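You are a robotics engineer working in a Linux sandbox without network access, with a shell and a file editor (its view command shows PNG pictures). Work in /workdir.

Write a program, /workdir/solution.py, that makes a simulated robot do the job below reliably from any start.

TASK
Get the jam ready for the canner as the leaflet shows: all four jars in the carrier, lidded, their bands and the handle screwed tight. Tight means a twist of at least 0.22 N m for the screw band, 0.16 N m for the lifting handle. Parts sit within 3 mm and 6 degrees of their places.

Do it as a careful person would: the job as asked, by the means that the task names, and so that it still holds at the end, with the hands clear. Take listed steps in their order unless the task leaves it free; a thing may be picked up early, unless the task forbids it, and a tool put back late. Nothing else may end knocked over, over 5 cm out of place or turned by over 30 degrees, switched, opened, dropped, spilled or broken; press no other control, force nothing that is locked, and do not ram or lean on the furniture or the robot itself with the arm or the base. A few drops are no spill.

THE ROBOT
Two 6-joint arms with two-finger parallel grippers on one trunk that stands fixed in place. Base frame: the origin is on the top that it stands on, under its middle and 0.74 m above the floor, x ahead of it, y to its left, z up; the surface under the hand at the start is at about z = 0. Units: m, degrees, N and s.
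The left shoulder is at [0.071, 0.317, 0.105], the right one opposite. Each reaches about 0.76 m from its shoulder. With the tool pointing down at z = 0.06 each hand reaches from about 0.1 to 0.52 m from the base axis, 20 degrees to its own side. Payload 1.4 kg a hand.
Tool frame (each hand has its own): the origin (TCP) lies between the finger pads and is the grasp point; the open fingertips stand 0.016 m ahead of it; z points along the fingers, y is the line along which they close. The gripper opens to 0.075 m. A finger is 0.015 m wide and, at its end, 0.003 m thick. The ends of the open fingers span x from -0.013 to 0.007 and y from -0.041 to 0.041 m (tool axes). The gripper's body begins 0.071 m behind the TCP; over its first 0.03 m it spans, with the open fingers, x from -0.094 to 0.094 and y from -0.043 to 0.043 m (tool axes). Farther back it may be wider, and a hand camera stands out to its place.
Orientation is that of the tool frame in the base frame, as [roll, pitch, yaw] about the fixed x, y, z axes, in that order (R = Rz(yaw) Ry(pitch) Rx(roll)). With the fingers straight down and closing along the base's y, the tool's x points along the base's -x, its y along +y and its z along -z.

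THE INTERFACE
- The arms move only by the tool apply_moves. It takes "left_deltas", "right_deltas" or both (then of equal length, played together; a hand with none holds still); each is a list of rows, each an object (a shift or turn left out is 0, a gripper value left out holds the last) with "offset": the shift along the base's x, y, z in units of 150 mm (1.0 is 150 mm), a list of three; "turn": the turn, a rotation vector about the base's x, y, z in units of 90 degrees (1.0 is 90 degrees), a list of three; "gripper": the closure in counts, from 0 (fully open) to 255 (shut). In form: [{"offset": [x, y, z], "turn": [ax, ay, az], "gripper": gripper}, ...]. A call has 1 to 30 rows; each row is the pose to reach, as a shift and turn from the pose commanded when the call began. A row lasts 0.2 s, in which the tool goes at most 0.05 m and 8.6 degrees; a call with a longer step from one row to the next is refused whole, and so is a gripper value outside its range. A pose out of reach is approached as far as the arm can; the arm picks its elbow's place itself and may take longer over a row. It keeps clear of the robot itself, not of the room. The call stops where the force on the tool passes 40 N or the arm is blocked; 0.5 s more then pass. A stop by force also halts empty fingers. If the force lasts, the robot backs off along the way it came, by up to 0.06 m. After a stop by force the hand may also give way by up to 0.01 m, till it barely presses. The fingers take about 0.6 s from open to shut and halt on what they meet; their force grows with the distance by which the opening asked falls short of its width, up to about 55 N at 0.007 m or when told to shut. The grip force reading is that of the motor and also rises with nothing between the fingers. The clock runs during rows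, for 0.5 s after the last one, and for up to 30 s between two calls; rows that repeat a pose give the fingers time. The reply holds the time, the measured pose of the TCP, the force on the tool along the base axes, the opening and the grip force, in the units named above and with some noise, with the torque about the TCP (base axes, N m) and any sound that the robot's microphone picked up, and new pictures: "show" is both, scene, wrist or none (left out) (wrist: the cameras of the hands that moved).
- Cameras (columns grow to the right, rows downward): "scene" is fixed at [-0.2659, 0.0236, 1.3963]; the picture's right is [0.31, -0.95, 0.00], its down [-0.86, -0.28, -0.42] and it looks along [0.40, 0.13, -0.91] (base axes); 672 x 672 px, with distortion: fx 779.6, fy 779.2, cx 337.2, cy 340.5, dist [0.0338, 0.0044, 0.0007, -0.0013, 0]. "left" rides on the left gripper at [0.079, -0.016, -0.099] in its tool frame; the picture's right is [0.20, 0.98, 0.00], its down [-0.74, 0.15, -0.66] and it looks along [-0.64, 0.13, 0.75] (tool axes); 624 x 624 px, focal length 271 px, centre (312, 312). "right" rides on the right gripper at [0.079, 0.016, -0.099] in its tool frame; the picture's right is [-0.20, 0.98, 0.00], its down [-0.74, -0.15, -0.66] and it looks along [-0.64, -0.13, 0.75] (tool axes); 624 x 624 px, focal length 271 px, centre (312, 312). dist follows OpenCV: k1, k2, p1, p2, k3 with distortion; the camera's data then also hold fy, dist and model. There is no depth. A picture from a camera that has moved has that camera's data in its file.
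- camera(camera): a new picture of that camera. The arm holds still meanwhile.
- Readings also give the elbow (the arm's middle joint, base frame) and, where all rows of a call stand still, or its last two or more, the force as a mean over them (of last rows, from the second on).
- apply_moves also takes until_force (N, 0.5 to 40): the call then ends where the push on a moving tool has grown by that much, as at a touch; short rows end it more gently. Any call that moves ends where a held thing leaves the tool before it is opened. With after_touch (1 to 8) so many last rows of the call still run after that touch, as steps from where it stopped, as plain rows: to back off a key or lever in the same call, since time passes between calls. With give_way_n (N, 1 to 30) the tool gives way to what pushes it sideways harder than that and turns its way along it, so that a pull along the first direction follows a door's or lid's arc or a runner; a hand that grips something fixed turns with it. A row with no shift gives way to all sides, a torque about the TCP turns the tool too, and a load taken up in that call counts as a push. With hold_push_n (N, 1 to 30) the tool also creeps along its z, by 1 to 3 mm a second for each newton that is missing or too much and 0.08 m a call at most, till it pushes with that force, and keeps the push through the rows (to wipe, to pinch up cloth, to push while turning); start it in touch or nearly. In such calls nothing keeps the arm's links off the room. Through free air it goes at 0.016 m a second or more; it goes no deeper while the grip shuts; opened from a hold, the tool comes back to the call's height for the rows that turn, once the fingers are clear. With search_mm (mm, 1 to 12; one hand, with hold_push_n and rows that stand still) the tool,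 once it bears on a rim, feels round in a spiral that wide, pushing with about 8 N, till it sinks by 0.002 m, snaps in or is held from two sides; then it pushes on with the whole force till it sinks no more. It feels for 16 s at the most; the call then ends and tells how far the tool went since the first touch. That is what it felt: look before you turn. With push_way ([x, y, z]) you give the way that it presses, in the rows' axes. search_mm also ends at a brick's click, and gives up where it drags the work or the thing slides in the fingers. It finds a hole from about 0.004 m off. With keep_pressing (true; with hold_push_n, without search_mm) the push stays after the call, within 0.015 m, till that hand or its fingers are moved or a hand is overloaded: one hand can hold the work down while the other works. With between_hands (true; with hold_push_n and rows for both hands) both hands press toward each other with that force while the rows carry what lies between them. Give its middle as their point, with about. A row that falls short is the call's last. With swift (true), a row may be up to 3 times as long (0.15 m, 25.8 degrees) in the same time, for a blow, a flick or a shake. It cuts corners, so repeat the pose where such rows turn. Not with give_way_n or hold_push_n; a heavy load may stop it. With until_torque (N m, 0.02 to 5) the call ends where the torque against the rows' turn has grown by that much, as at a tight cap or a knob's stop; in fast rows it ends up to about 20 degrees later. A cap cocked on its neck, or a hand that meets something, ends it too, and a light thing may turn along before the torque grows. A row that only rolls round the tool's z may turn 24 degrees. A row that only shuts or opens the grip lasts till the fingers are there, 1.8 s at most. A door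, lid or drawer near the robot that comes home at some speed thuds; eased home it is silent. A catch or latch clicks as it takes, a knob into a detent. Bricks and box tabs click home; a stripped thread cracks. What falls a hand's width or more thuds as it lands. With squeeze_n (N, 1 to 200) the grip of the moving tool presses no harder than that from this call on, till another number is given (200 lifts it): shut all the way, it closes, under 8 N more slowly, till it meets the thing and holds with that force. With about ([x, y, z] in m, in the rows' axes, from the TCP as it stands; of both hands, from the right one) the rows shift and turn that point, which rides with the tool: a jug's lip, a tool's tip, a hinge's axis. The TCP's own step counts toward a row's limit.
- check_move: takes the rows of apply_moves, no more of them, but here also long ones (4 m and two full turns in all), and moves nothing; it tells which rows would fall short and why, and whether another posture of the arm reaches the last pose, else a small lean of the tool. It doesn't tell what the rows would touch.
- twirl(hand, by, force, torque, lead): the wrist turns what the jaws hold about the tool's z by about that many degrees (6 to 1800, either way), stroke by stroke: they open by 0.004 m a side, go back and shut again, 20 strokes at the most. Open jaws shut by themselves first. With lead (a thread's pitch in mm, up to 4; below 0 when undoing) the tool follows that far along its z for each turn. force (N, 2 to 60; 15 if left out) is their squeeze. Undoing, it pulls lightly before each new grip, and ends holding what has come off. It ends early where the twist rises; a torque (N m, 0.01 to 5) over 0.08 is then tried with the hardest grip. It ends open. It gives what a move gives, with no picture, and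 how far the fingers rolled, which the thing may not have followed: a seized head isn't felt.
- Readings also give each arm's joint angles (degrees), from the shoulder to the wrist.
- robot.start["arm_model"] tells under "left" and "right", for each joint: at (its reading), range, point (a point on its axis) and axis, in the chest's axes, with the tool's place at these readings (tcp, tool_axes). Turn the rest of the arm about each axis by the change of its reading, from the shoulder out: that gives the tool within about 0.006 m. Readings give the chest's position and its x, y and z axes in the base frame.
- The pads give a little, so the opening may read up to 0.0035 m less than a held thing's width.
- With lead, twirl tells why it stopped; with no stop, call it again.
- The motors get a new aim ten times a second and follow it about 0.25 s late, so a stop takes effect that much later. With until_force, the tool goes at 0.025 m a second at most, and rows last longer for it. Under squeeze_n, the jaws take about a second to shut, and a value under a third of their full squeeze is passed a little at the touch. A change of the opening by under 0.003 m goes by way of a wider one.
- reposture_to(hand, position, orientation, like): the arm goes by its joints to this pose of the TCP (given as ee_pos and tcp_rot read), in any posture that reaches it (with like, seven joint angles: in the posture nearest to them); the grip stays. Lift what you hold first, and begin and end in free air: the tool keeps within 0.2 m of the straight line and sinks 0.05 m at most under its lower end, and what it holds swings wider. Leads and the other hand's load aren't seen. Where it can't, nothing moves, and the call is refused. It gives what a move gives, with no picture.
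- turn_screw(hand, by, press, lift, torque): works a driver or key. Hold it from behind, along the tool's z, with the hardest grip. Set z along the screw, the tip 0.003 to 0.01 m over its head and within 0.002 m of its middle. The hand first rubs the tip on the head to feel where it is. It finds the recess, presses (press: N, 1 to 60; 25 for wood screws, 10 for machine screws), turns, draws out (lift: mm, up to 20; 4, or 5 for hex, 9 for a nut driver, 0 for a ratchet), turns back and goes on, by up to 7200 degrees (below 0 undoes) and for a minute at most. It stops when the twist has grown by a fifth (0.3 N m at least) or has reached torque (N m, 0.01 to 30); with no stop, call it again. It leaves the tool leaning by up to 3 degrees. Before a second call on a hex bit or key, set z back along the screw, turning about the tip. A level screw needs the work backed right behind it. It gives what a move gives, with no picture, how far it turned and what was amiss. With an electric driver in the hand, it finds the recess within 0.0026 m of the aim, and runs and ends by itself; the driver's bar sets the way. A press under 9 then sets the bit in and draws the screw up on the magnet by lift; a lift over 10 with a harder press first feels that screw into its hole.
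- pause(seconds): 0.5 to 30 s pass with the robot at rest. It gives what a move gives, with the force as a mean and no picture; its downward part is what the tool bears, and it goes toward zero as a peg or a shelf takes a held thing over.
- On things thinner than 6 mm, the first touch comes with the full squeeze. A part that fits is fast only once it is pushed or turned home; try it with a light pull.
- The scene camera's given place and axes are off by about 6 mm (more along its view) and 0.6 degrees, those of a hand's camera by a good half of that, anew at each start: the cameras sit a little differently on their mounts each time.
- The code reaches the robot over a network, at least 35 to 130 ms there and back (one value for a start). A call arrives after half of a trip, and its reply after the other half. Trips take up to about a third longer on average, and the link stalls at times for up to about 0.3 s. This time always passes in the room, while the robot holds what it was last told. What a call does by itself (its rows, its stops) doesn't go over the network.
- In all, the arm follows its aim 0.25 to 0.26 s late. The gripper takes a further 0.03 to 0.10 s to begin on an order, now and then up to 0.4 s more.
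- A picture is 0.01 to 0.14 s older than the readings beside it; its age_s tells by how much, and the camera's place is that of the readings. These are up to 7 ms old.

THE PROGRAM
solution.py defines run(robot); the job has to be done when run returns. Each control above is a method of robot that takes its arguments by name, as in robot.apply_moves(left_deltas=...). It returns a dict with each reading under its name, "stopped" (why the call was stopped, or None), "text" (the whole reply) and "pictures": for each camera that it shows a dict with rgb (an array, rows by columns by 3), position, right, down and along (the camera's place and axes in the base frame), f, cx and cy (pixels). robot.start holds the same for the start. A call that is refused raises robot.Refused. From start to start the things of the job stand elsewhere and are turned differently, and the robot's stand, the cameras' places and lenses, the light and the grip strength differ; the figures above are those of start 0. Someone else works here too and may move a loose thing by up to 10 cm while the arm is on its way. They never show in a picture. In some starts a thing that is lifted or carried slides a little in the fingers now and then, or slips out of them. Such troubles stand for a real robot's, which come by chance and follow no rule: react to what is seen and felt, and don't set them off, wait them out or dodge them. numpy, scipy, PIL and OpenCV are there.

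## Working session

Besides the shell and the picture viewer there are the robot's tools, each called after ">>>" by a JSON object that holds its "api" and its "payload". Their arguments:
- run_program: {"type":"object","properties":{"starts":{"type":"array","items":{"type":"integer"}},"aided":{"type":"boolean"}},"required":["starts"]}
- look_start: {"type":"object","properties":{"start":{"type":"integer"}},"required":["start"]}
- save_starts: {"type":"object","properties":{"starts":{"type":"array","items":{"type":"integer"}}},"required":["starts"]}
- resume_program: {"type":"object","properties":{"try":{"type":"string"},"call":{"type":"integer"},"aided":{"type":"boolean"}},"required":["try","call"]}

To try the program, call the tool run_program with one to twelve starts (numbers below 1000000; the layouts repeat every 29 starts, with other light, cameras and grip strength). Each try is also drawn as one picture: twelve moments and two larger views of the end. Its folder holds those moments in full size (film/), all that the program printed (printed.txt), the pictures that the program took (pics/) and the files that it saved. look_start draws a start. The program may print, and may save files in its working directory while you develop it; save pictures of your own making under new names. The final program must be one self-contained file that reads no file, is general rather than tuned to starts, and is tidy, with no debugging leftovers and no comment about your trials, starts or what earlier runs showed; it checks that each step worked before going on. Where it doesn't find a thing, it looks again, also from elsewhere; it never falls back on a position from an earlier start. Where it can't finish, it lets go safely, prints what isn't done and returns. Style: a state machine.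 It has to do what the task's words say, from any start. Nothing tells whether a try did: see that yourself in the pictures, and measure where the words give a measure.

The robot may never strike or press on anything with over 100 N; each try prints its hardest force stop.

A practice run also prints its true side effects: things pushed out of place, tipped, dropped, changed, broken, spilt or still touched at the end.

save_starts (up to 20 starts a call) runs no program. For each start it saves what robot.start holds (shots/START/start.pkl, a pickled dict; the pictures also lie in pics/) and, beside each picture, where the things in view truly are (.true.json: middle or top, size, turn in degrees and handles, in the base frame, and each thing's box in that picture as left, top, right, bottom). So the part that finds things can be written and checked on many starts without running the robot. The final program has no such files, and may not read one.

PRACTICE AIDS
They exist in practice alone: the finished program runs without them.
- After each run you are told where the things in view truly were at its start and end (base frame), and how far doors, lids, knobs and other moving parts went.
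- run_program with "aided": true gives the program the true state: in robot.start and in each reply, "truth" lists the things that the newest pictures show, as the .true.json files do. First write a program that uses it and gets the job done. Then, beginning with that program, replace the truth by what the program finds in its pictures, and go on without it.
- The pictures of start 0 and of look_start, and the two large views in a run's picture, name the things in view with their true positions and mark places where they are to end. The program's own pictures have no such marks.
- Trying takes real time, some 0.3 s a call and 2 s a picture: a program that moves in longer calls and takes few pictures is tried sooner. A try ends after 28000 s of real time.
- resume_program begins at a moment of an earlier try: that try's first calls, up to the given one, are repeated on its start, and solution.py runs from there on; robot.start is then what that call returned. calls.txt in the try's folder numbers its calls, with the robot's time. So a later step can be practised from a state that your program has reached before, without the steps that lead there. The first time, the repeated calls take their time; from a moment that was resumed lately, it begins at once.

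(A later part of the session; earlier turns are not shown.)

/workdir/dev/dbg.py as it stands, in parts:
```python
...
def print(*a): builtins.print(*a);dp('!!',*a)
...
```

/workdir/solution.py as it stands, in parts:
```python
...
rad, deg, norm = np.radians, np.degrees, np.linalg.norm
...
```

View /tmp/m0.png

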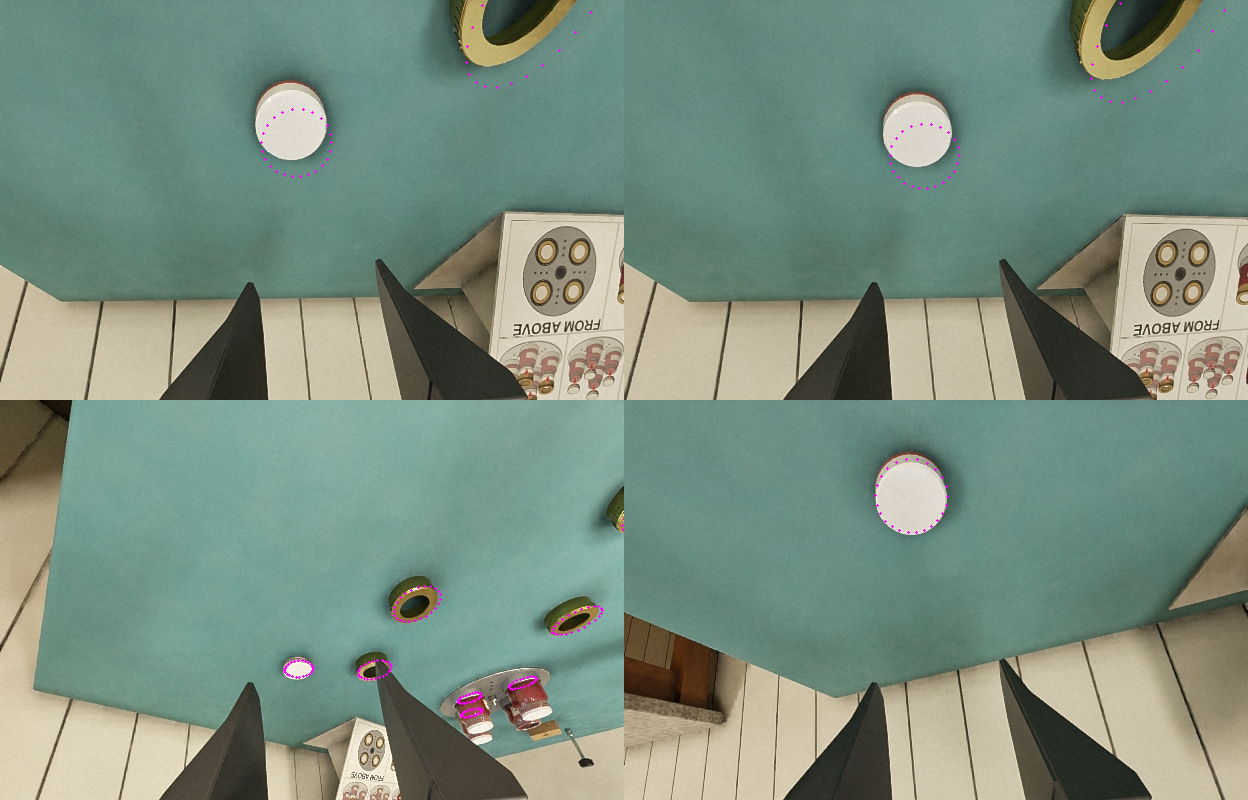

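```bash
cd /workdir/dev; cp -r s s_041; cp ../solution.py sol_041.py; grep -n "dp(\|pickle\|open(['\"]" ../solution.py; awk 'length>135' ../solution.py; tail -4 ../solution.py; ls /workdir/runs | grep -E "start(1065|1066|1069|1070|1071|1073|1082|1084|1085|1090|1097|1101)$"
```

```text
def run(robot):
    Job(robot).run()
```

>>> {"api": "run_program", "payload": {"starts": [1065,1066,1069,1070,1071,1073,1082,1084,1085,1090,1097,1101], "aided": false}}

```text
start 1065: the program ran to its end; ended at 1467 s after 600 calls; force stops 0; side effects: none; picture: runs/041_start1065/film.png
truly, at the start (base frame, m): jar carrier middle [0.372, 0.27, 0.013], turned -100.0 degrees; jam jar middle [0.08, 0.531, 0.035], turned -104.0 degrees; jar lid middle [0.44, -0.27, 0.008], turned 154.0 degrees; jam jar middle [0.156, 0.448, 0.035], turned 7.0 degrees; jar lid middle [0.345, -0.264, 0.008], turned -66.0 degrees; jam jar middle [0.466, 0.59, 0.035], turned -16.0 degrees; jar lid middle [0.35, 0.066, 0.008], turned -50.0 degrees; jam jar middle [0.466, 0.496, 0.035], turned -164.0 degrees; jar lid middle [0.454, 0.047, 0.008], turned -178.0 degrees; screw band middle [0.086, 0.164, 0.011], turned -63.0 degrees; screw band middle [0.312, -0.158, 0.011], turned -143.0 degrees; screw band middle [0.147, -0.051, 0.011], turned -18.0 degrees; screw band middle [0.127, -0.146, 0.011], turned 108.0 degrees; lifting handle middle [0.413, 0.712, 0.062], turned -58.0 degrees; handle holder middle [0.323, 0.59, 0.014], turned -90.0 degrees; leaflet middle [0.677, 0.083, 0.133], turned -87.0 degrees
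truly, at the end (base frame, m): jar carrier middle [0.373, 0.27, 0.013], turned -101.0 degrees; jam jar middle [0.336, 0.324, 0.04], turned -126.0 degrees; jar lid middle [0.335, 0.325, 0.077], turned -45.0 degrees; jam jar middle [0.409, 0.215, 0.04], turned -25.0 degrees; jar lid middle [0.427, 0.308, 0.077], turned 87.0 degrees; jam jar middle [0.318, 0.233, 0.04], turned 1.0 degrees; jar lid middle [0.409, 0.215, 0.077], turned 42.0 degrees; jam jar middle [0.427, 0.307, 0.04], turned -121.0 degrees; jar lid middle [0.318, 0.233, 0.077], turned -89.0 degrees; screw band middle [0.427, 0.307, 0.075], turned -42.0 degrees; screw band middle [0.336, 0.324, 0.075], turned -105.0 degrees; screw band middle [0.318, 0.233, 0.075], turned 14.0 degrees; screw band middle [0.409, 0.215, 0.075], turned -173.0 degrees; lifting handle middle [0.373, 0.27, 0.08], turned -59.0 degrees; handle holder middle [0.323, 0.59, 0.014], turned -90.0 degrees
carry: the carrier isn't seen where it was
The jam is ready for the canner.

start 1066: the program ran to its end; ended at 1415 s after 606 calls; force stops 0; side effects: none; picture: runs/041_start1066/film.png
truly, at the start (base frame, m): jar carrier middle [0.424, 0.19, 0.013], turned 16.0 degrees; jam jar middle [0.108, 0.436, 0.035], turned -52.0 degrees; jar lid middle [0.255, 0.154, 0.008], turned -179.0 degrees; jam jar middle [0.263, 0.382, 0.035], turned -149.0 degrees; jar lid middle [0.386, -0.286, 0.008], turned -27.0 degrees; jam jar middle [0.445, 0.503, 0.035], turned -79.0 degrees; jar lid middle [0.228, -0.163, 0.008], turned 172.0 degrees; jam jar middle [0.36, 0.478, 0.035], turned 113.0 degrees; jar lid middle [0.167, 0.313, 0.008], turned 27.0 degrees; screw band middle [0.231, -0.05, 0.011], turned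 -83.0 degrees; screw band middle [0.164, -0.344, 0.011], turned 11.0 degrees; screw band middle [0.427, -0.176, 0.011], turned 51.0 degrees; screw band middle [0.536, 0.005, 0.011], turned -102.0 degrees; lifting handle middle [0.398, 0.386, 0.062], turned -73.0 degrees; leaflet middle [0.687, 0.27, 0.133], turned -86.0 degrees; handle holder middle [0.323, 0.59, 0.014], turned -90.0 degrees
truly, at the end (base frame, m): jar carrier middle [0.426, 0.19, 0.013], turned 14.0 degrees; jam jar middle [0.368, 0.223, 0.04], turned -71.0 degrees; jar lid middle [0.368, 0.223, 0.077], turned -97.0 degrees; jam jar middle [0.459, 0.247, 0.04], turned -125.0 degrees; jar lid middle [0.458, 0.247, 0.077], turned 146.0 degrees; jam jar middle [0.483, 0.156, 0.04], turned -116.0 degrees; jar lid middle [0.392, 0.133, 0.077], turned -87.0 degrees; jam jar middle [0.392, 0.132, 0.04], turned 122.0 degrees; jar lid middle [0.483, 0.156, 0.077], turned -50.0 degrees; screw band middle [0.392, 0.132, 0.075], turned -84.0 degrees; screw band middle [0.483, 0.156, 0.075], turned 88.0 degrees; screw band middle [0.368, 0.223, 0.075], turned 106.0 degrees; screw band middle [0.459, 0.247, 0.075], turned -119.0 degrees; lifting handle middle [0.426, 0.19, 0.08], turned -72.0 degrees; handle holder middle [0.323, 0.59, 0.014], turned -90.0 degrees
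The jam is ready for the canner.

start 1069: the program ran to its end; ended at 1374 s after 588 calls; force stops 0; side effects: none; picture: runs/041_start1069/film.png
truly, at the start (base frame, m): jar carrier middle [0.399, 0.243, 0.013], turned -173.0 degrees; jam jar middle [0.156, 0.374, 0.035], turned 15.0 degrees; jar lid middle [0.303, -0.153, 0.008], turned -13.0 degrees; jam jar middle [0.209, 0.202, 0.035], turned 39.0 degrees; jar lid middle [0.133, -0.072, 0.008], turned -113.0 degrees; jam jar middle [0.234, 0.64, 0.035], turned 23.0 degrees; jar lid middle [0.336, 0.032, 0.008], turned 106.0 degrees; jam jar middle [0.321, 0.456, 0.035], turned -4.0 degrees; jar lid middle [0.305, -0.061, 0.008], turned -169.0 degrees; screw band middle [0.26, 0.008, 0.011], turned 0.0 degrees; screw band middle [0.158, -0.254, 0.011], turned -48.0 degrees; screw band middle [0.454, -0.015, 0.011], turned -89.0 degrees; screw band middle [0.334, -0.343, 0.011], turned 26.0 degrees; lifting handle middle [0.444, 0.554, 0.062], turned -130.0 degrees; handle holder middle [0.323, 0.59, 0.014], turned -90.0 degrees; leaflet middle [0.696, 0.144, 0.133], turned -85.0 degrees
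truly, at the end (base frame, m): jar carrier middle [0.4, 0.242, 0.013], turned -175.0 degrees; jam jar middle [0.348, 0.284, 0.04], turned 44.0 degrees; jar lid middle [0.45, 0.199, 0.077], turned 41.0 degrees; jam jar middle [0.45, 0.199, 0.04], turned 44.0 degrees; jar lid middle [0.348, 0.284, 0.077], turned -20.0 degrees; jam jar middle [0.357, 0.191, 0.04], turned -20.0 degrees; jar lid middle [0.357, 0.192, 0.077], turned 159.0 degrees; jam jar middle [0.442, 0.293, 0.04], turned -47.0 degrees; jar lid middle [0.442, 0.292, 0.077], turned -126.0 degrees; screw band middle [0.357, 0.191, 0.075], turned -24.0 degrees; screw band middle [0.45, 0.199, 0.075], turned 39.0 degrees; screw band middle [0.442, 0.293, 0.075], turned -165.0 degrees; screw band middle [0.348, 0.284, 0.075], turned 58.0 degrees; lifting handle middle [0.4, 0.242, 0.08], turned 174.0 degrees; handle holder middle [0.323, 0.59, 0.014], turned -90.0 degrees
carry: the left arm was stopped: stopped in row 9 (left hand): the held thing left the tool; the commanded pose is now the measured one
carry: the carrier isn't seen where it was
The jam is ready for the canner.

start 1070: the program ran to its end; ended at 1474 s after 593 calls; force stops 0; side effects: none; picture: runs/041_start1070/film.png
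truly, at the start (base frame, m): jar carrier middle [0.412, 0.229, 0.013], turned -95.0 degrees; jam jar middle [0.503, 0.484, 0.035], turned -72.0 degrees; jar lid middle [0.529, -0.202, 0.008], turned 165.0 degrees; jam jar middle [0.342, 0.437, 0.035], turned -24.0 degrees; jar lid middle [0.227, -0.161, 0.008], turned -152.0 degrees; jam jar middle [0.487, 0.397, 0.035], turned 132.0 degrees; jar lid middle [0.143, -0.209, 0.008], turned 111.0 degrees; jam jar middle [0.165, 0.317, 0.035], turned 20.0 degrees; jar lid middle [0.368, 0.027, 0.008], turned 152.0 degrees; screw band middle [0.119, 0.036, 0.011], turned 79.0 degrees; screw band middle [0.359, -0.335, 0.011], turned -8.0 degrees; screw band middle [0.479, -0.065, 0.011], turned -153.0 degrees; screw band middle [0.244, 0.162, 0.011], turned -36.0 degrees; lifting handle middle [0.087, 0.596, 0.062], turned 151.0 degrees; leaflet middle [0.672, 0.14, 0.133], turned -94.0 degrees; handle holder middle [0.323, 0.59, 0.014], turned -90.0 degrees
truly, at the end (base frame, m): jar carrier middle [0.412, 0.225, 0.013], turned -95.0 degrees; jam jar middle [0.361, 0.183, 0.04], turned -106.0 degrees; jar lid middle [0.463, 0.268, 0.077], turned -75.0 degrees; jam jar middle [0.463, 0.267, 0.04], turned -27.0 degrees; jar lid middle [0.369, 0.276, 0.077], turned -82.0 degrees; jam jar middle [0.454, 0.174, 0.04], turned 152.0 degrees; jar lid middle [0.454, 0.174, 0.077], turned -94.0 degrees; jam jar middle [0.369, 0.276, 0.04], turned 53.0 degrees; jar lid middle [0.361, 0.184, 0.077], turned -178.0 degrees; screw band middle [0.369, 0.276, 0.075], turned 102.0 degrees; screw band middle [0.463, 0.267, 0.075], turned 29.0 degrees; screw band middle [0.454, 0.174, 0.075], turned -162.0 degrees; screw band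 middle [0.361, 0.183, 0.075], turned -108.0 degrees; lifting handle middle [0.412, 0.225, 0.08], turned 12.0 degrees; handle holder middle [0.323, 0.59, 0.014], turned -90.0 degrees
carry: no clear route for the left arm
carry: the carrier isn't seen where it was
The jam is ready for the canner.

start 1071: the program ran to its end; ended at 1493 s after 608 calls; force stops 0; side effects: none; picture: runs/041_start1071/film.png
truly, at the start (base frame, m): jar carrier middle [0.294, 0.09, 0.013], turned -98.0 degrees; jam jar middle [0.45, 0.458, 0.035], turned -77.0 degrees; jar lid middle [0.283, -0.247, 0.008], turned -45.0 degrees; jam jar middle [0.396, 0.338, 0.035], turned 40.0 degrees; jar lid middle [0.376, -0.328, 0.008], turned -171.0 degrees; jam jar middle [0.269, 0.368, 0.035], turned 47.0 degrees; jar lid middle [0.288, -0.354, 0.008], turned 6.0 degrees; jam jar middle [0.201, 0.487, 0.035], turned -71.0 degrees; jar lid middle [0.347, -0.088, 0.008], turned -91.0 degrees; screw band middle [0.142, -0.107, 0.011], turned -123.0 degrees; screw band middle [0.427, -0.098, 0.011], turned -156.0 degrees; screw band middle [0.374, -0.217, 0.011], turned -19.0 degrees; screw band middle [0.504, -0.275, 0.011], turned -173.0 degrees; lifting handle middle [0.419, 0.248, 0.062], turned -64.0 degrees; handle holder middle [0.323, 0.49, 0.014], turned -90.0 degrees; leaflet middle [0.622, 0.011, 0.133], turned -103.0 degrees
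truly, at the end (base frame, m): jar carrier middle [0.295, 0.09, 0.013], turned -99.0 degrees; jam jar middle [0.257, 0.143, 0.04], turned -65.0 degrees; jar lid middle [0.334, 0.036, 0.077], turned 41.0 degrees; jam jar middle [0.334, 0.037, 0.04], turned 38.0 degrees; jar lid middle [0.349, 0.129, 0.077], turned -8.0 degrees; jam jar middle [0.349, 0.128, 0.04], turned 68.0 degrees; jar lid middle [0.257, 0.143, 0.077], turned 162.0 degrees; jam jar middle [0.242, 0.051, 0.04], turned -111.0 degrees; jar lid middle [0.242, 0.051, 0.077], turned 1.0 degrees; screw band middle [0.242, 0.051, 0.075], turned -139.0 degrees; screw band middle [0.334, 0.037, 0.075], turned 176.0 degrees; screw band middle [0.349, 0.128, 0.075], turned 52.0 degrees; screw band middle [0.257, 0.143, 0.075], turned -106.0 degrees; lifting handle middle [0.295, 0.09, 0.08], turned -61.0 degrees; handle holder middle [0.323, 0.49, 0.014], turned -90.0 degrees
The jam is ready for the canner.

start 1073: the program ran to its end; ended at 1387 s after 583 calls; force stops 0; side effects: none; picture: runs/041_start1073/film.png
truly, at the start (base frame, m): jar carrier middle [0.398, 0.18, 0.013], turned 118.0 degrees; jam jar middle [0.167, 0.367, 0.035], turned -18.0 degrees; jar lid middle [0.543, -0.195, 0.008], turned 119.0 degrees; jam jar middle [0.156, 0.493, 0.035], turned -76.0 degrees; jar lid middle [0.178, -0.282, 0.008], turned -1.0 degrees; jam jar middle [0.329, 0.447, 0.035], turned -39.0 degrees; jar lid middle [0.155, 0.22, 0.008], turned 96.0 degrees; jam jar middle [0.451, 0.488, 0.035], turned 93.0 degrees; jar lid middle [0.194, 0.146, 0.008], turned -97.0 degrees; screw band middle [0.527, -0.013, 0.011], turned -105.0 degrees; screw band middle [0.239, -0.125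, 0.011], turned 137.0 degrees; screw band middle [0.175, -0.025, 0.011], turned 152.0 degrees; screw band middle [0.307, -0.286, 0.011], turned 69.0 degrees; lifting handle middle [0.244, 0.437, 0.062], turned 107.0 degrees; handle holder middle [0.323, 0.59, 0.014], turned -90.0 degrees
truly, at the end (base frame, m): jar carrier middle [0.398, 0.177, 0.013], turned 117.0 degrees; jam jar middle [0.335, 0.197, 0.04], turned -62.0 degrees; jar lid middle [0.417, 0.239, 0.077], turned -89.0 degrees; jam jar middle [0.417, 0.239, 0.04], turned -73.0 degrees; jar lid middle [0.459, 0.157, 0.077], turned 168.0 degrees; jam jar middle [0.377, 0.114, 0.04], turned -60.0 degrees; jar lid middle [0.377, 0.114, 0.077], turned 122.0 degrees; jam jar middle [0.46, 0.157, 0.04], turned 96.0 degrees; jar lid middle [0.335, 0.197, 0.077], turned 28.0 degrees; screw band middle [0.46, 0.157, 0.075], turned -139.0 degrees; screw band middle [0.335, 0.197, 0.075], turned 153.0 degrees; screw band middle [0.377, 0.114, 0.075], turned 153.0 degrees; screw band middle [0.417, 0.239, 0.075], turned 135.0 degrees; lifting handle middle [0.398, 0.177, 0.08], turned 8.0 degrees; handle holder middle [0.323, 0.59, 0.014], turned -90.0 degrees
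The jam is ready for the canner.

start 1082: the program ran to its end; ended at 1473 s after 438 calls; force stops 0; side effects: none; picture: runs/041_start1082/film.png
truly, at the start (base frame, m): jar carrier middle [0.228, -0.172, 0.013], turned 94.0 degrees; jam jar middle [0.291, -0.009, 0.035], turned -26.0 degrees; jar lid middle [0.252, -0.414, 0.008], turned -65.0 degrees; jam jar middle [0.29, 0.086, 0.035], turned 37.0 degrees; jar lid middle [0.338, -0.469, 0.008], turned -163.0 degrees; jam jar middle [0.107, 0.117, 0.035], turned 85.0 degrees; jar lid middle [0.462, -0.309, 0.008], turned 85.0 degrees; jam jar middle [0.435, -0.016, 0.035], turned -47.0 degrees; jar lid middle [0.104, -0.423, 0.008], turned -26.0 degrees; screw band middle [0.367, -0.55, 0.011], turned -153.0 degrees; screw band middle [0.129, -0.607, 0.011], turned -30.0 degrees; screw band middle [0.506, -0.402, 0.011], turned -154.0 degrees; screw band middle [0.38, -0.707, 0.011], turned -105.0 degrees; lifting handle middle [0.199, 0.035, 0.062], turned 102.0 degrees; handle holder middle [0.323, 0.19, 0.014], turned -90.0 degrees
truly, at the end (base frame, m): jar carrier middle [0.228, -0.173, 0.013], turned 94.0 degrees; jam jar middle [0.221, -0.162, 0.05], turned -40.0 degrees; jar lid middle [0.252, -0.414, 0.008], turned -65.0 degrees; jam jar middle [0.277, -0.216, 0.04], turned -16.0 degrees; jar lid middle [0.338, -0.469, 0.008], turned -163.0 degrees; jam jar middle [0.178, -0.129, 0.04], turned 168.0 degrees; jar lid middle [0.462, -0.309, 0.008], turned 85.0 degrees; jam jar middle [0.273, -0.123, 0.04], turned -41.0 degrees; jar lid middle [0.104, -0.423, 0.008], turned -26.0 degrees; screw band middle [0.367, -0.55, 0.011], turned -153.0 degrees; screw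 band middle [0.129, -0.607, 0.011], turned -30.0 degrees; screw band middle [0.506, -0.402, 0.011], turned -154.0 degrees; screw band middle [0.38, -0.707, 0.011], turned -105.0 degrees; lifting handle middle [0.199, 0.035, 0.062], turned 102.0 degrees; handle holder middle [0.323, 0.19, 0.014], turned -90.0 degrees
carry: the right arm was stopped: stopped in row 14 (right hand): the held thing left the tool; the commanded pose is now the measured one
approach: the jar isn't where it was
place: the jar doesn't go in
place: the jar doesn't go in
place: the jar doesn't go in
place: the jar doesn't go in
place: the jar doesn't go in
place: the jar doesn't go in
place: the jar doesn't go in
place: the jar doesn't go in
place: the jar doesn't go in
place: the jar doesn't go in
place: the jar doesn't go in
No jar is in sight and within reach.
No jar is in sight and within reach.
No jar is in sight and within reach.
Not done: 1 jar(s) not in place, 4 lid(s) not in place, 4 band(s) not in place, 1 handle(s) not in place

start 1084: the program ran to its end; ended at 1500 s after 621 calls; force stops 0; side effects: none; picture: runs/041_start1084/film.png
truly, at the start (base frame, m): jar carrier middle [0.435, 0.027, 0.013], turned -98.0 degrees; jam jar middle [0.351, 0.227, 0.035], turned 128.0 degrees; jar lid middle [0.2, -0.146, 0.008], turned 36.0 degrees; jam jar middle [0.232, 0.082, 0.035], turned -105.0 degrees; jar lid middle [0.31, -0.162, 0.008], turned 169.0 degrees; jam jar middle [0.194, 0.221, 0.035], turned -63.0 degrees; jar lid middle [0.389, -0.147, 0.008], turned 16.0 degrees; jam jar middle [0.225, 0.332, 0.035], turned -173.0 degrees; jar lid middle [0.492, -0.15, 0.008], turned -43.0 degrees; screw band middle [0.159, -0.006, 0.011], turned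 119.0 degrees; screw band middle [0.28, -0.27, 0.011], turned -59.0 degrees; screw band middle [0.465, -0.246, 0.011], turned 25.0 degrees; screw band middle [0.275, -0.37, 0.011], turned 111.0 degrees; lifting handle middle [0.205, 0.408, 0.062], turned -83.0 degrees; handle holder middle [0.323, 0.49, 0.014], turned -90.0 degrees; leaflet middle [0.679, 0.065, 0.133], turned -92.0 degrees
truly, at the end (base frame, m): jar carrier middle [0.439, 0.03, 0.013], turned -100.0 degrees; jam jar middle [0.4, 0.083, 0.04], turned 177.0 degrees; jar lid middle [0.4, 0.083, 0.077], turned 143.0 degrees; jam jar middle [0.385, -0.009, 0.04], turned -41.0 degrees; jar lid middle [0.385, -0.009, 0.077], turned -122.0 degrees; jam jar middle [0.493, 0.067, 0.04], turned 19.0 degrees; jar lid middle [0.476, -0.025, 0.077], turned 52.0 degrees; jam jar middle [0.476, -0.024, 0.04], turned 172.0 degrees; jar lid middle [0.493, 0.067, 0.077], turned 49.0 degrees; screw band middle [0.4, 0.083, 0.075], turned 129.0 degrees; screw band middle [0.385, -0.009, 0.075], turned -66.0 degrees; screw band middle [0.476, -0.024, 0.075], turned -17.0 degrees; screw band middle [0.493, 0.067, 0.075], turned 145.0 degrees; lifting handle middle [0.439, 0.03, 0.08], turned -148.0 degrees; handle holder middle [0.323, 0.49, 0.014], turned -90.0 degrees
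carry: the carrier isn't seen where it was
The jam is ready for the canner.

start 1085: the program ran to its end; ended at 1460 s after 599 calls; force stops 0; side effects: none; picture: runs/041_start1085/film.png
truly, at the start (base frame, m): jar carrier middle [0.364, 0.301, 0.013], turned -105.0 degrees; jam jar middle [0.492, 0.562, 0.035], turned -157.0 degrees; jar lid middle [0.277, -0.137, 0.008], turned 125.0 degrees; jam jar middle [0.155, 0.493, 0.035], turned -50.0 degrees; jar lid middle [0.535, -0.111, 0.008], turned 70.0 degrees; jam jar middle [0.32, 0.484, 0.035], turned -133.0 degrees; jar lid middle [0.407, 0.095, 0.008], turned 141.0 degrees; jam jar middle [0.085, 0.581, 0.035], turned 72.0 degrees; jar lid middle [0.288, -0.011, 0.008], turned 147.0 degrees; screw band middle [0.151, -0.029, 0.011], turned -91.0 degrees; screw band middle [0.458, -0.019, 0.011], turned -116.0 degrees; screw band middle [0.35, -0.092, 0.011], turned -179.0 degrees; screw band middle [0.218, 0.111, 0.011], turned 42.0 degrees; lifting handle middle [0.272, 0.802, 0.062], turned 107.0 degrees; leaflet middle [0.689, 0.344, 0.133], turned -87.0 degrees; handle holder middle [0.323, 0.69, 0.014], turned -90.0 degrees
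truly, at the end (base frame, m): jar carrier middle [0.365, 0.304, 0.013], turned -106.0 degrees; jam jar middle [0.307, 0.272, 0.04], turned -56.0 degrees; jar lid middle [0.423, 0.335, 0.077], turned -46.0 degrees; jam jar middle [0.397, 0.246, 0.04], turned -8.0 degrees; jar lid middle [0.332, 0.361, 0.077], turned -112.0 degrees; jam jar middle [0.423, 0.335, 0.04], turned -46.0 degrees; jar lid middle [0.306, 0.272, 0.077], turned -77.0 degrees; jam jar middle [0.332, 0.361, 0.04], turned 108.0 degrees; jar lid middle [0.397, 0.246, 0.077], turned -55.0 degrees; screw band middle [0.397, 0.246, 0.075], turned -7.0 degrees; screw band middle [0.332, 0.361, 0.075], turned -86.0 degrees; screw band middle [0.423, 0.335, 0.075], turned -99.0 degrees; screw band middle [0.307, 0.272, 0.075], turned 106.0 degrees; lifting handle middle [0.365, 0.304, 0.08], turned 54.0 degrees; handle holder middle [0.323, 0.69, 0.014], turned -90.0 degrees
calibrate: the carrier's dots weren't made out
approach: the lid isn't where it was
recover: the right arm was stopped: stopped in row 17 (right hand): the arm was blocked; the commanded pose is now the measured one
approach: the lid isn't where it was
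recover: the right arm was stopped: stopped in row 17 (right hand): the arm was blocked; the commanded pose is now the measured one
carry: the carrier isn't seen where it was
The jam is ready for the canner.

start 1090: the program ran to its end; ended at 1376 s after 577 calls; force stops 0; side effects: none; picture: runs/041_start1090/film.png
truly, at the start (base frame, m): jar carrier middle [0.212, 0.051, 0.013], turned -72.0 degrees; jam jar middle [0.566, 0.27, 0.035], turned 6.0 degrees; jar lid middle [0.524, -0.376, 0.008], turned -60.0 degrees; jam jar middle [0.338, 0.245, 0.035], turned 23.0 degrees; jar lid middle [0.169, -0.26, 0.008], turned 131.0 degrees; jam jar middle [0.442, 0.108, 0.035], turned 28.0 degrees; jar lid middle [0.306, -0.207, 0.008], turned 147.0 degrees; jam jar middle [0.206, 0.431, 0.035], turned -5.0 degrees; jar lid middle [0.416, -0.34, 0.008], turned 166.0 degrees; screw band middle [0.455, -0.047, 0.011], turned -169.0 degrees; screw band middle [0.316, -0.345, 0.011], turned -166.0 degrees; screw band middle [0.403, -0.153, 0.011], turned -155.0 degrees; screw band middle [0.157, -0.456, 0.011], turned -15.0 degrees; lifting handle middle [0.379, 0.427, 0.062], turned -57.0 degrees; handle holder middle [0.337, 0.41, 0.014], turned -64.0 degrees; leaflet middle [0.63, -0.097, 0.133], turned -84.0 degrees
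truly, at the end (base frame, m): jar carrier middle [0.213, 0.052, 0.013], turned -73.0 degrees; jam jar middle [0.156, 0.083, 0.04], turned 27.0 degrees; jar lid middle [0.156, 0.083, 0.077], turned 96.0 degrees; jam jar middle [0.182, -0.006, 0.04], turned 28.0 degrees; jar lid middle [0.243, 0.111, 0.077], turned -91.0 degrees; jam jar middle [0.271, 0.022, 0.04], turned 69.0 degrees; jar lid middle [0.181, -0.006, 0.077], turned -106.0 degrees; jam jar middle [0.244, 0.111, 0.04], turned -44.0 degrees; jar lid middle [0.271, 0.022, 0.077], turned -64.0 degrees; screw band middle [0.156, 0.083, 0.075], turned -166.0 degrees; screw band middle [0.182, -0.006, 0.075], turned -123.0 degrees; screw band middle [0.271, 0.022, 0.075], turned -150.0 degrees; screw band middle [0.244, 0.111, 0.075], turned 169.0 degrees; lifting handle middle [0.213, 0.052, 0.08], turned -108.0 degrees; handle holder middle [0.337, 0.41, 0.014], turned -64.0 degrees
The jam is ready for the canner.

start 1097: the program ran to its end; ended at 1469 s after 617 calls; force stops 0; side effects: none; picture: runs/041_start1097/film.png
truly, at the start (base frame, m): jar carrier middle [0.417, 0.152, 0.013], turned -4.0 degrees; jam jar middle [0.427, 0.604, 0.035], turned 127.0 degrees; jar lid middle [0.217, 0.199, 0.008], turned -50.0 degrees; jam jar middle [0.323, 0.381, 0.035], turned 158.0 degrees; jar lid middle [0.252, -0.116, 0.008], turned -137.0 degrees; jam jar middle [0.506, 0.305, 0.035], turned -180.0 degrees; jar lid middle [0.185, 0.081, 0.008], turned 13.0 degrees; jam jar middle [0.502, 0.449, 0.035], turned -71.0 degrees; jar lid middle [0.326, -0.032, 0.008], turned -5.0 degrees; screw band middle [0.336, -0.109, 0.011], turned -83.0 degrees; screw band middle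 [0.263, -0.441, 0.011], turned 23.0 degrees; screw band middle [0.488, -0.203, 0.011], turned 174.0 degrees; screw band middle [0.491, -0.116, 0.011], turned -119.0 degrees; lifting handle middle [0.215, 0.305, 0.062], turned 35.0 degrees; handle holder middle [0.323, 0.49, 0.014], turned -90.0 degrees; leaflet middle [0.701, 0.06, 0.133], turned -84.0 degrees
truly, at the end (base frame, m): jar carrier middle [0.423, 0.16, 0.013], turned -10.0 degrees; jam jar middle [0.385, 0.214, 0.04], turned 137.0 degrees; jar lid middle [0.385, 0.215, 0.077], turned 59.0 degrees; jam jar middle [0.368, 0.122, 0.04], turned 174.0 degrees; jar lid middle [0.476, 0.199, 0.077], turned -34.0 degrees; jam jar middle [0.476, 0.198, 0.04], turned -154.0 degrees; jar lid middle [0.461, 0.107, 0.077], turned 53.0 degrees; jam jar middle [0.461, 0.107, 0.04], turned -140.0 degrees; jar lid middle [0.369, 0.123, 0.077], turned 59.0 degrees; screw band middle [0.368, 0.122, 0.075], turned -112.0 degrees; screw band middle [0.476, 0.198, 0.075], turned 101.0 degrees; screw band middle [0.385, 0.214, 0.075], turned -124.0 degrees; screw band middle [0.461, 0.107, 0.075], turned -150.0 degrees; lifting handle middle [0.423, 0.16, 0.08], turned 50.0 degrees; handle holder middle [0.323, 0.49, 0.014], turned -90.0 degrees
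tighten: the carrier has slid
The jam is ready for the canner.

start 1101: the program ran to its end; ended at 1384 s after 573 calls; force stops 0; side effects: none; picture: runs/041_start1101/film.png
truly, at the start (base frame, m): jar carrier middle [0.264, 0.284, 0.013], turned 81.0 degrees; jam jar middle [0.28, 0.783, 0.035], turned 80.0 degrees; jar lid middle [0.26, 0.11, 0.008], turned -95.0 degrees; jam jar middle [0.37, 0.596, 0.035], turned -151.0 degrees; jar lid middle [0.378, -0.022, 0.008], turned -148.0 degrees; jam jar middle [0.462, 0.551, 0.035], turned 101.0 degrees; jar lid middle [0.286, 0.011, 0.008], turned 180.0 degrees; jam jar middle [0.208, 0.548, 0.035], turned 132.0 degrees; jar lid middle [0.465, 0.153, 0.008], turned 23.0 degrees; screw band middle [0.205, -0.076, 0.011], turned 179.0 degrees; screw band middle [0.165, 0.037, 0.011], turned -172.0 degrees; screw band middle [0.368, 0.112, 0.011], turned -176.0 degrees; screw band middle [0.215, -0.173, 0.011], turned -136.0 degrees; lifting handle middle [0.11, 0.531, 0.062], turned 19.0 degrees; leaflet middle [0.647, 0.219, 0.133], turned -98.0 degrees; handle holder middle [0.323, 0.69, 0.014], turned -90.0 degrees
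truly, at the end (base frame, m): jar carrier middle [0.264, 0.284, 0.013], turned 81.0 degrees; jam jar middle [0.211, 0.245, 0.04], turned 3.0 degrees; jar lid middle [0.226, 0.338, 0.077], turned 82.0 degrees; jam jar middle [0.303, 0.231, 0.04], turned -132.0 degrees; jar lid middle [0.211, 0.246, 0.077], turned -42.0 degrees; jam jar middle [0.226, 0.337, 0.04], turned 172.0 degrees; jar lid middle [0.303, 0.231, 0.077], turned -66.0 degrees; jam jar middle [0.318, 0.323, 0.04], turned 139.0 degrees; jar lid middle [0.317, 0.323, 0.077], turned 108.0 degrees; screw band middle [0.211, 0.245, 0.075], turned 174.0 degrees; screw band middle [0.318, 0.323, 0.075], turned -137.0 degrees; screw band middle [0.303, 0.231, 0.075], turned -180.0 degrees; screw band middle [0.226, 0.337, 0.075], turned -127.0 degrees; lifting handle middle [0.264, 0.284, 0.08], turned -67.0 degrees; handle holder middle [0.323, 0.69, 0.014], turned -90.0 degrees
carry: the carrier isn't seen where it was
The jam is ready for the canner.
```

View /workdir/runs/041_start1082/film.png

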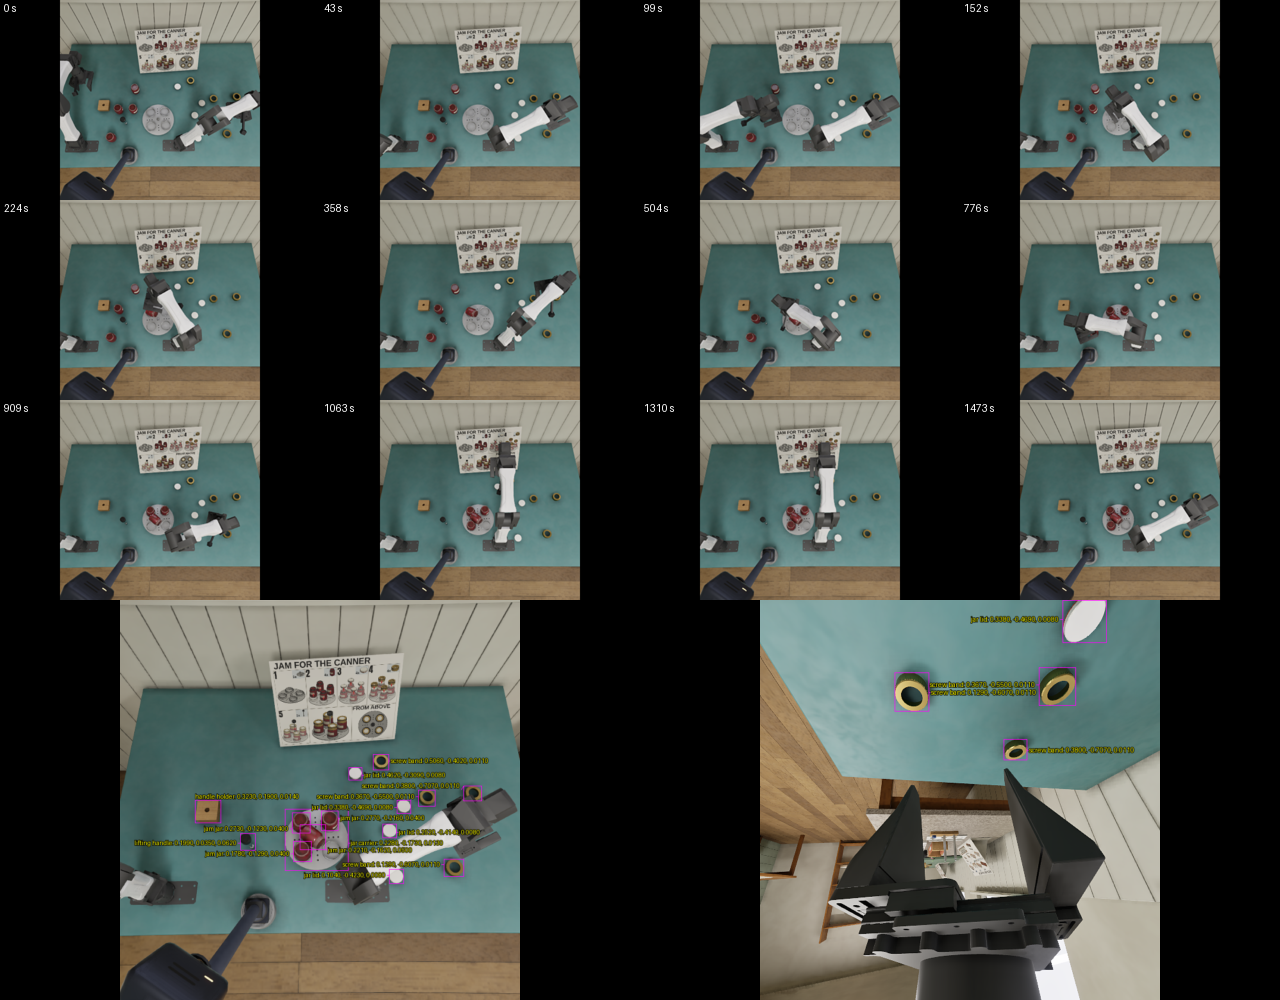

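View /workdir/runs/041_start1097/film.png

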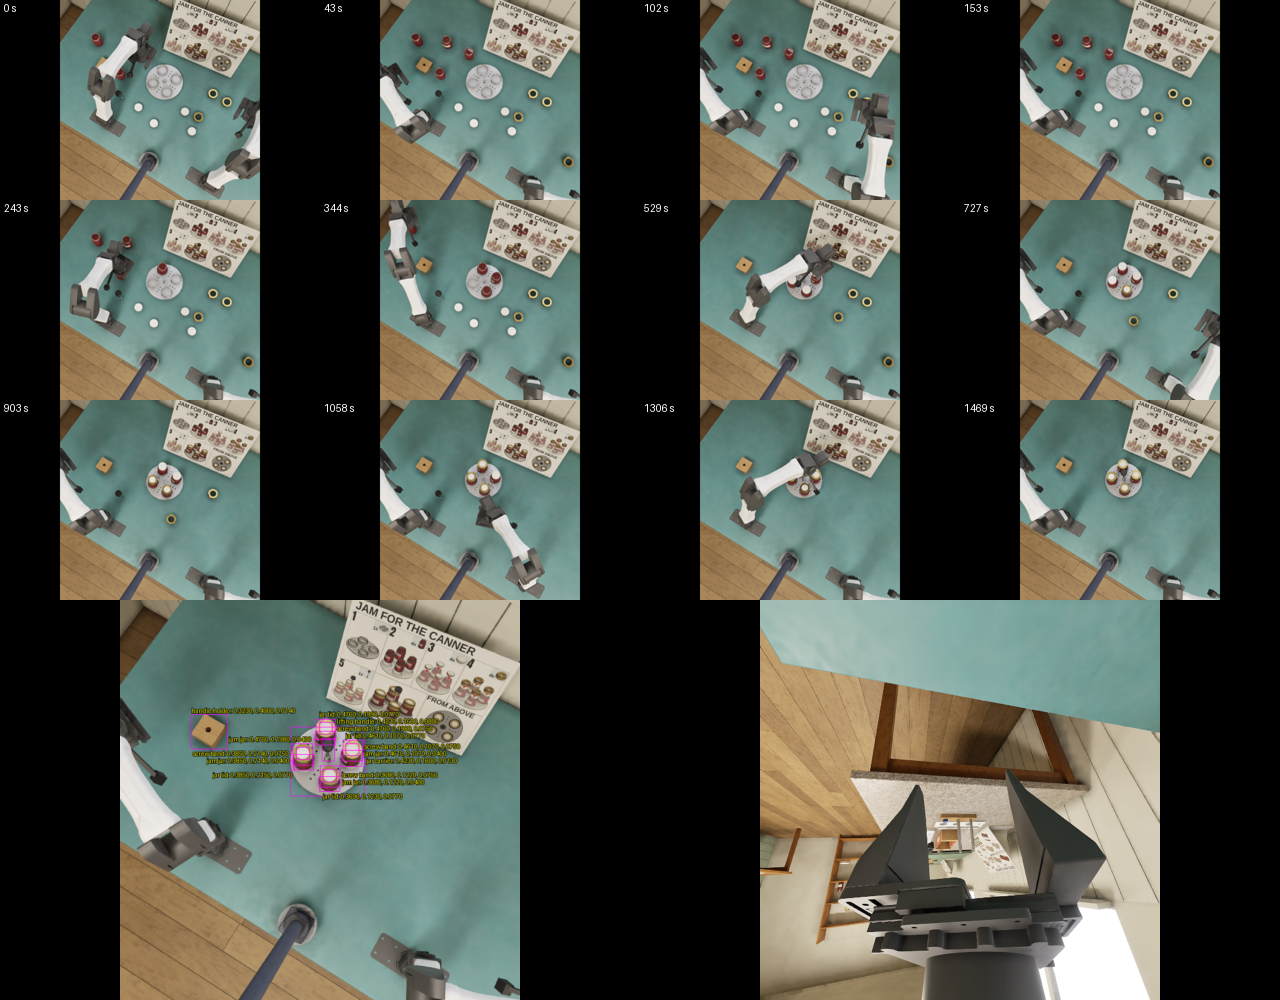

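```bash
cd /workdir; cmp solution.py dev/sol_041.py && cmp solution.py runs/041_start1101/solution.py && echo "solution.py is the tested file"; grep -n -i -E "truth|pickle|debug|trial|start [0-9]|run [0-9]" solution.py; python - <<'P'
import numpy as np
ends={1065:((.373,.27,-101),[(.336,.324),(.409,.215),(.318,.233),(.427,.307)]),
1066:((.426,.19,14),[(.368,.223),(.459,.247),(.483,.156),(.392,.132)]),
1069:((.4,.242,-175),[(.348,.284),(.45,.199),(.357,.191),(.442,.293)]),
1070:((.412,.225,-95),[(.361,.183),(.463,.267),(.454,.174),(.369,.276)]),
1071:((.295,.09,-99),[(.257,.143),(.334,.037),(.349,.128),(.242,.051)]),
1073:((.398,.177,117),[(.335,.197),(.417,.239),(.377,.114),(.46,.157)]),
1084:((.439,.03,-100),[(.4,.083),(.385,-.009),(.493,.067),(.476,-.024)]),
1085:((.365,.304,-106),[(.307,.272),(.397,.246),(.423,.335),(.332,.361)]),
1090:((.213,.052,-73),[(.156,.083),(.182,-.006),(.271,.022),(.244,.111)]),
1097:((.423,.16,-10),[(.385,.214),(.368,.122),(.476,.198),(.461,.107)]),
1101:((.264,.284,81),[(.211,.245),(.303,.231),(.226,.337),(.318,.323)])}
for s,((x,y,t),jars) in ends.items():
    a=np.radians(t+45+90*np.arange(4));P=np.c_[x+.066*np.cos(a),y+.066*np.sin(a)]
    print(s,'worst jar off its pocket, mm:',round(1e3*max(np.linalg.norm(P-j,axis=1).min() for j in jars),1))
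P
```

```text
solution.py is the tested file
775:        trials = np.vstack([np.argwhere(norm(ways, axis=-1) < reach), [0, 0, -1]])
776:        gaps = norm(ways[trials[:, 0]] - ways[tuple(trials.T)][:, None, None], axis=-1)[..., :-1]
777:        best = (np.clip(1 - gaps.min(-1, initial=9) / 4, 0, 1).sum(1) - norm(ways[tuple(trials.T)], axis=1) / 30).argmax()
780:                changes[trials[best, 0]])
1065 worst jar off its pocket, mm: 1.0
1066 worst jar off its pocket, mm: 1.7
1069 worst jar off its pocket, mm: 1.5
1070 worst jar off its pocket, mm: 0.7
1071 worst jar off its pocket, mm: 1.0
1073 worst jar off its pocket, mm: 1.6
1084 worst jar off its pocket, mm: 1.6
1085 worst jar off its pocket, mm: 1.2
1090 worst jar off its pocket, mm: 1.3
1097 worst jar off its pocket, mm: 1.1
1101 worst jar off its pocket, mm: 0.9
```

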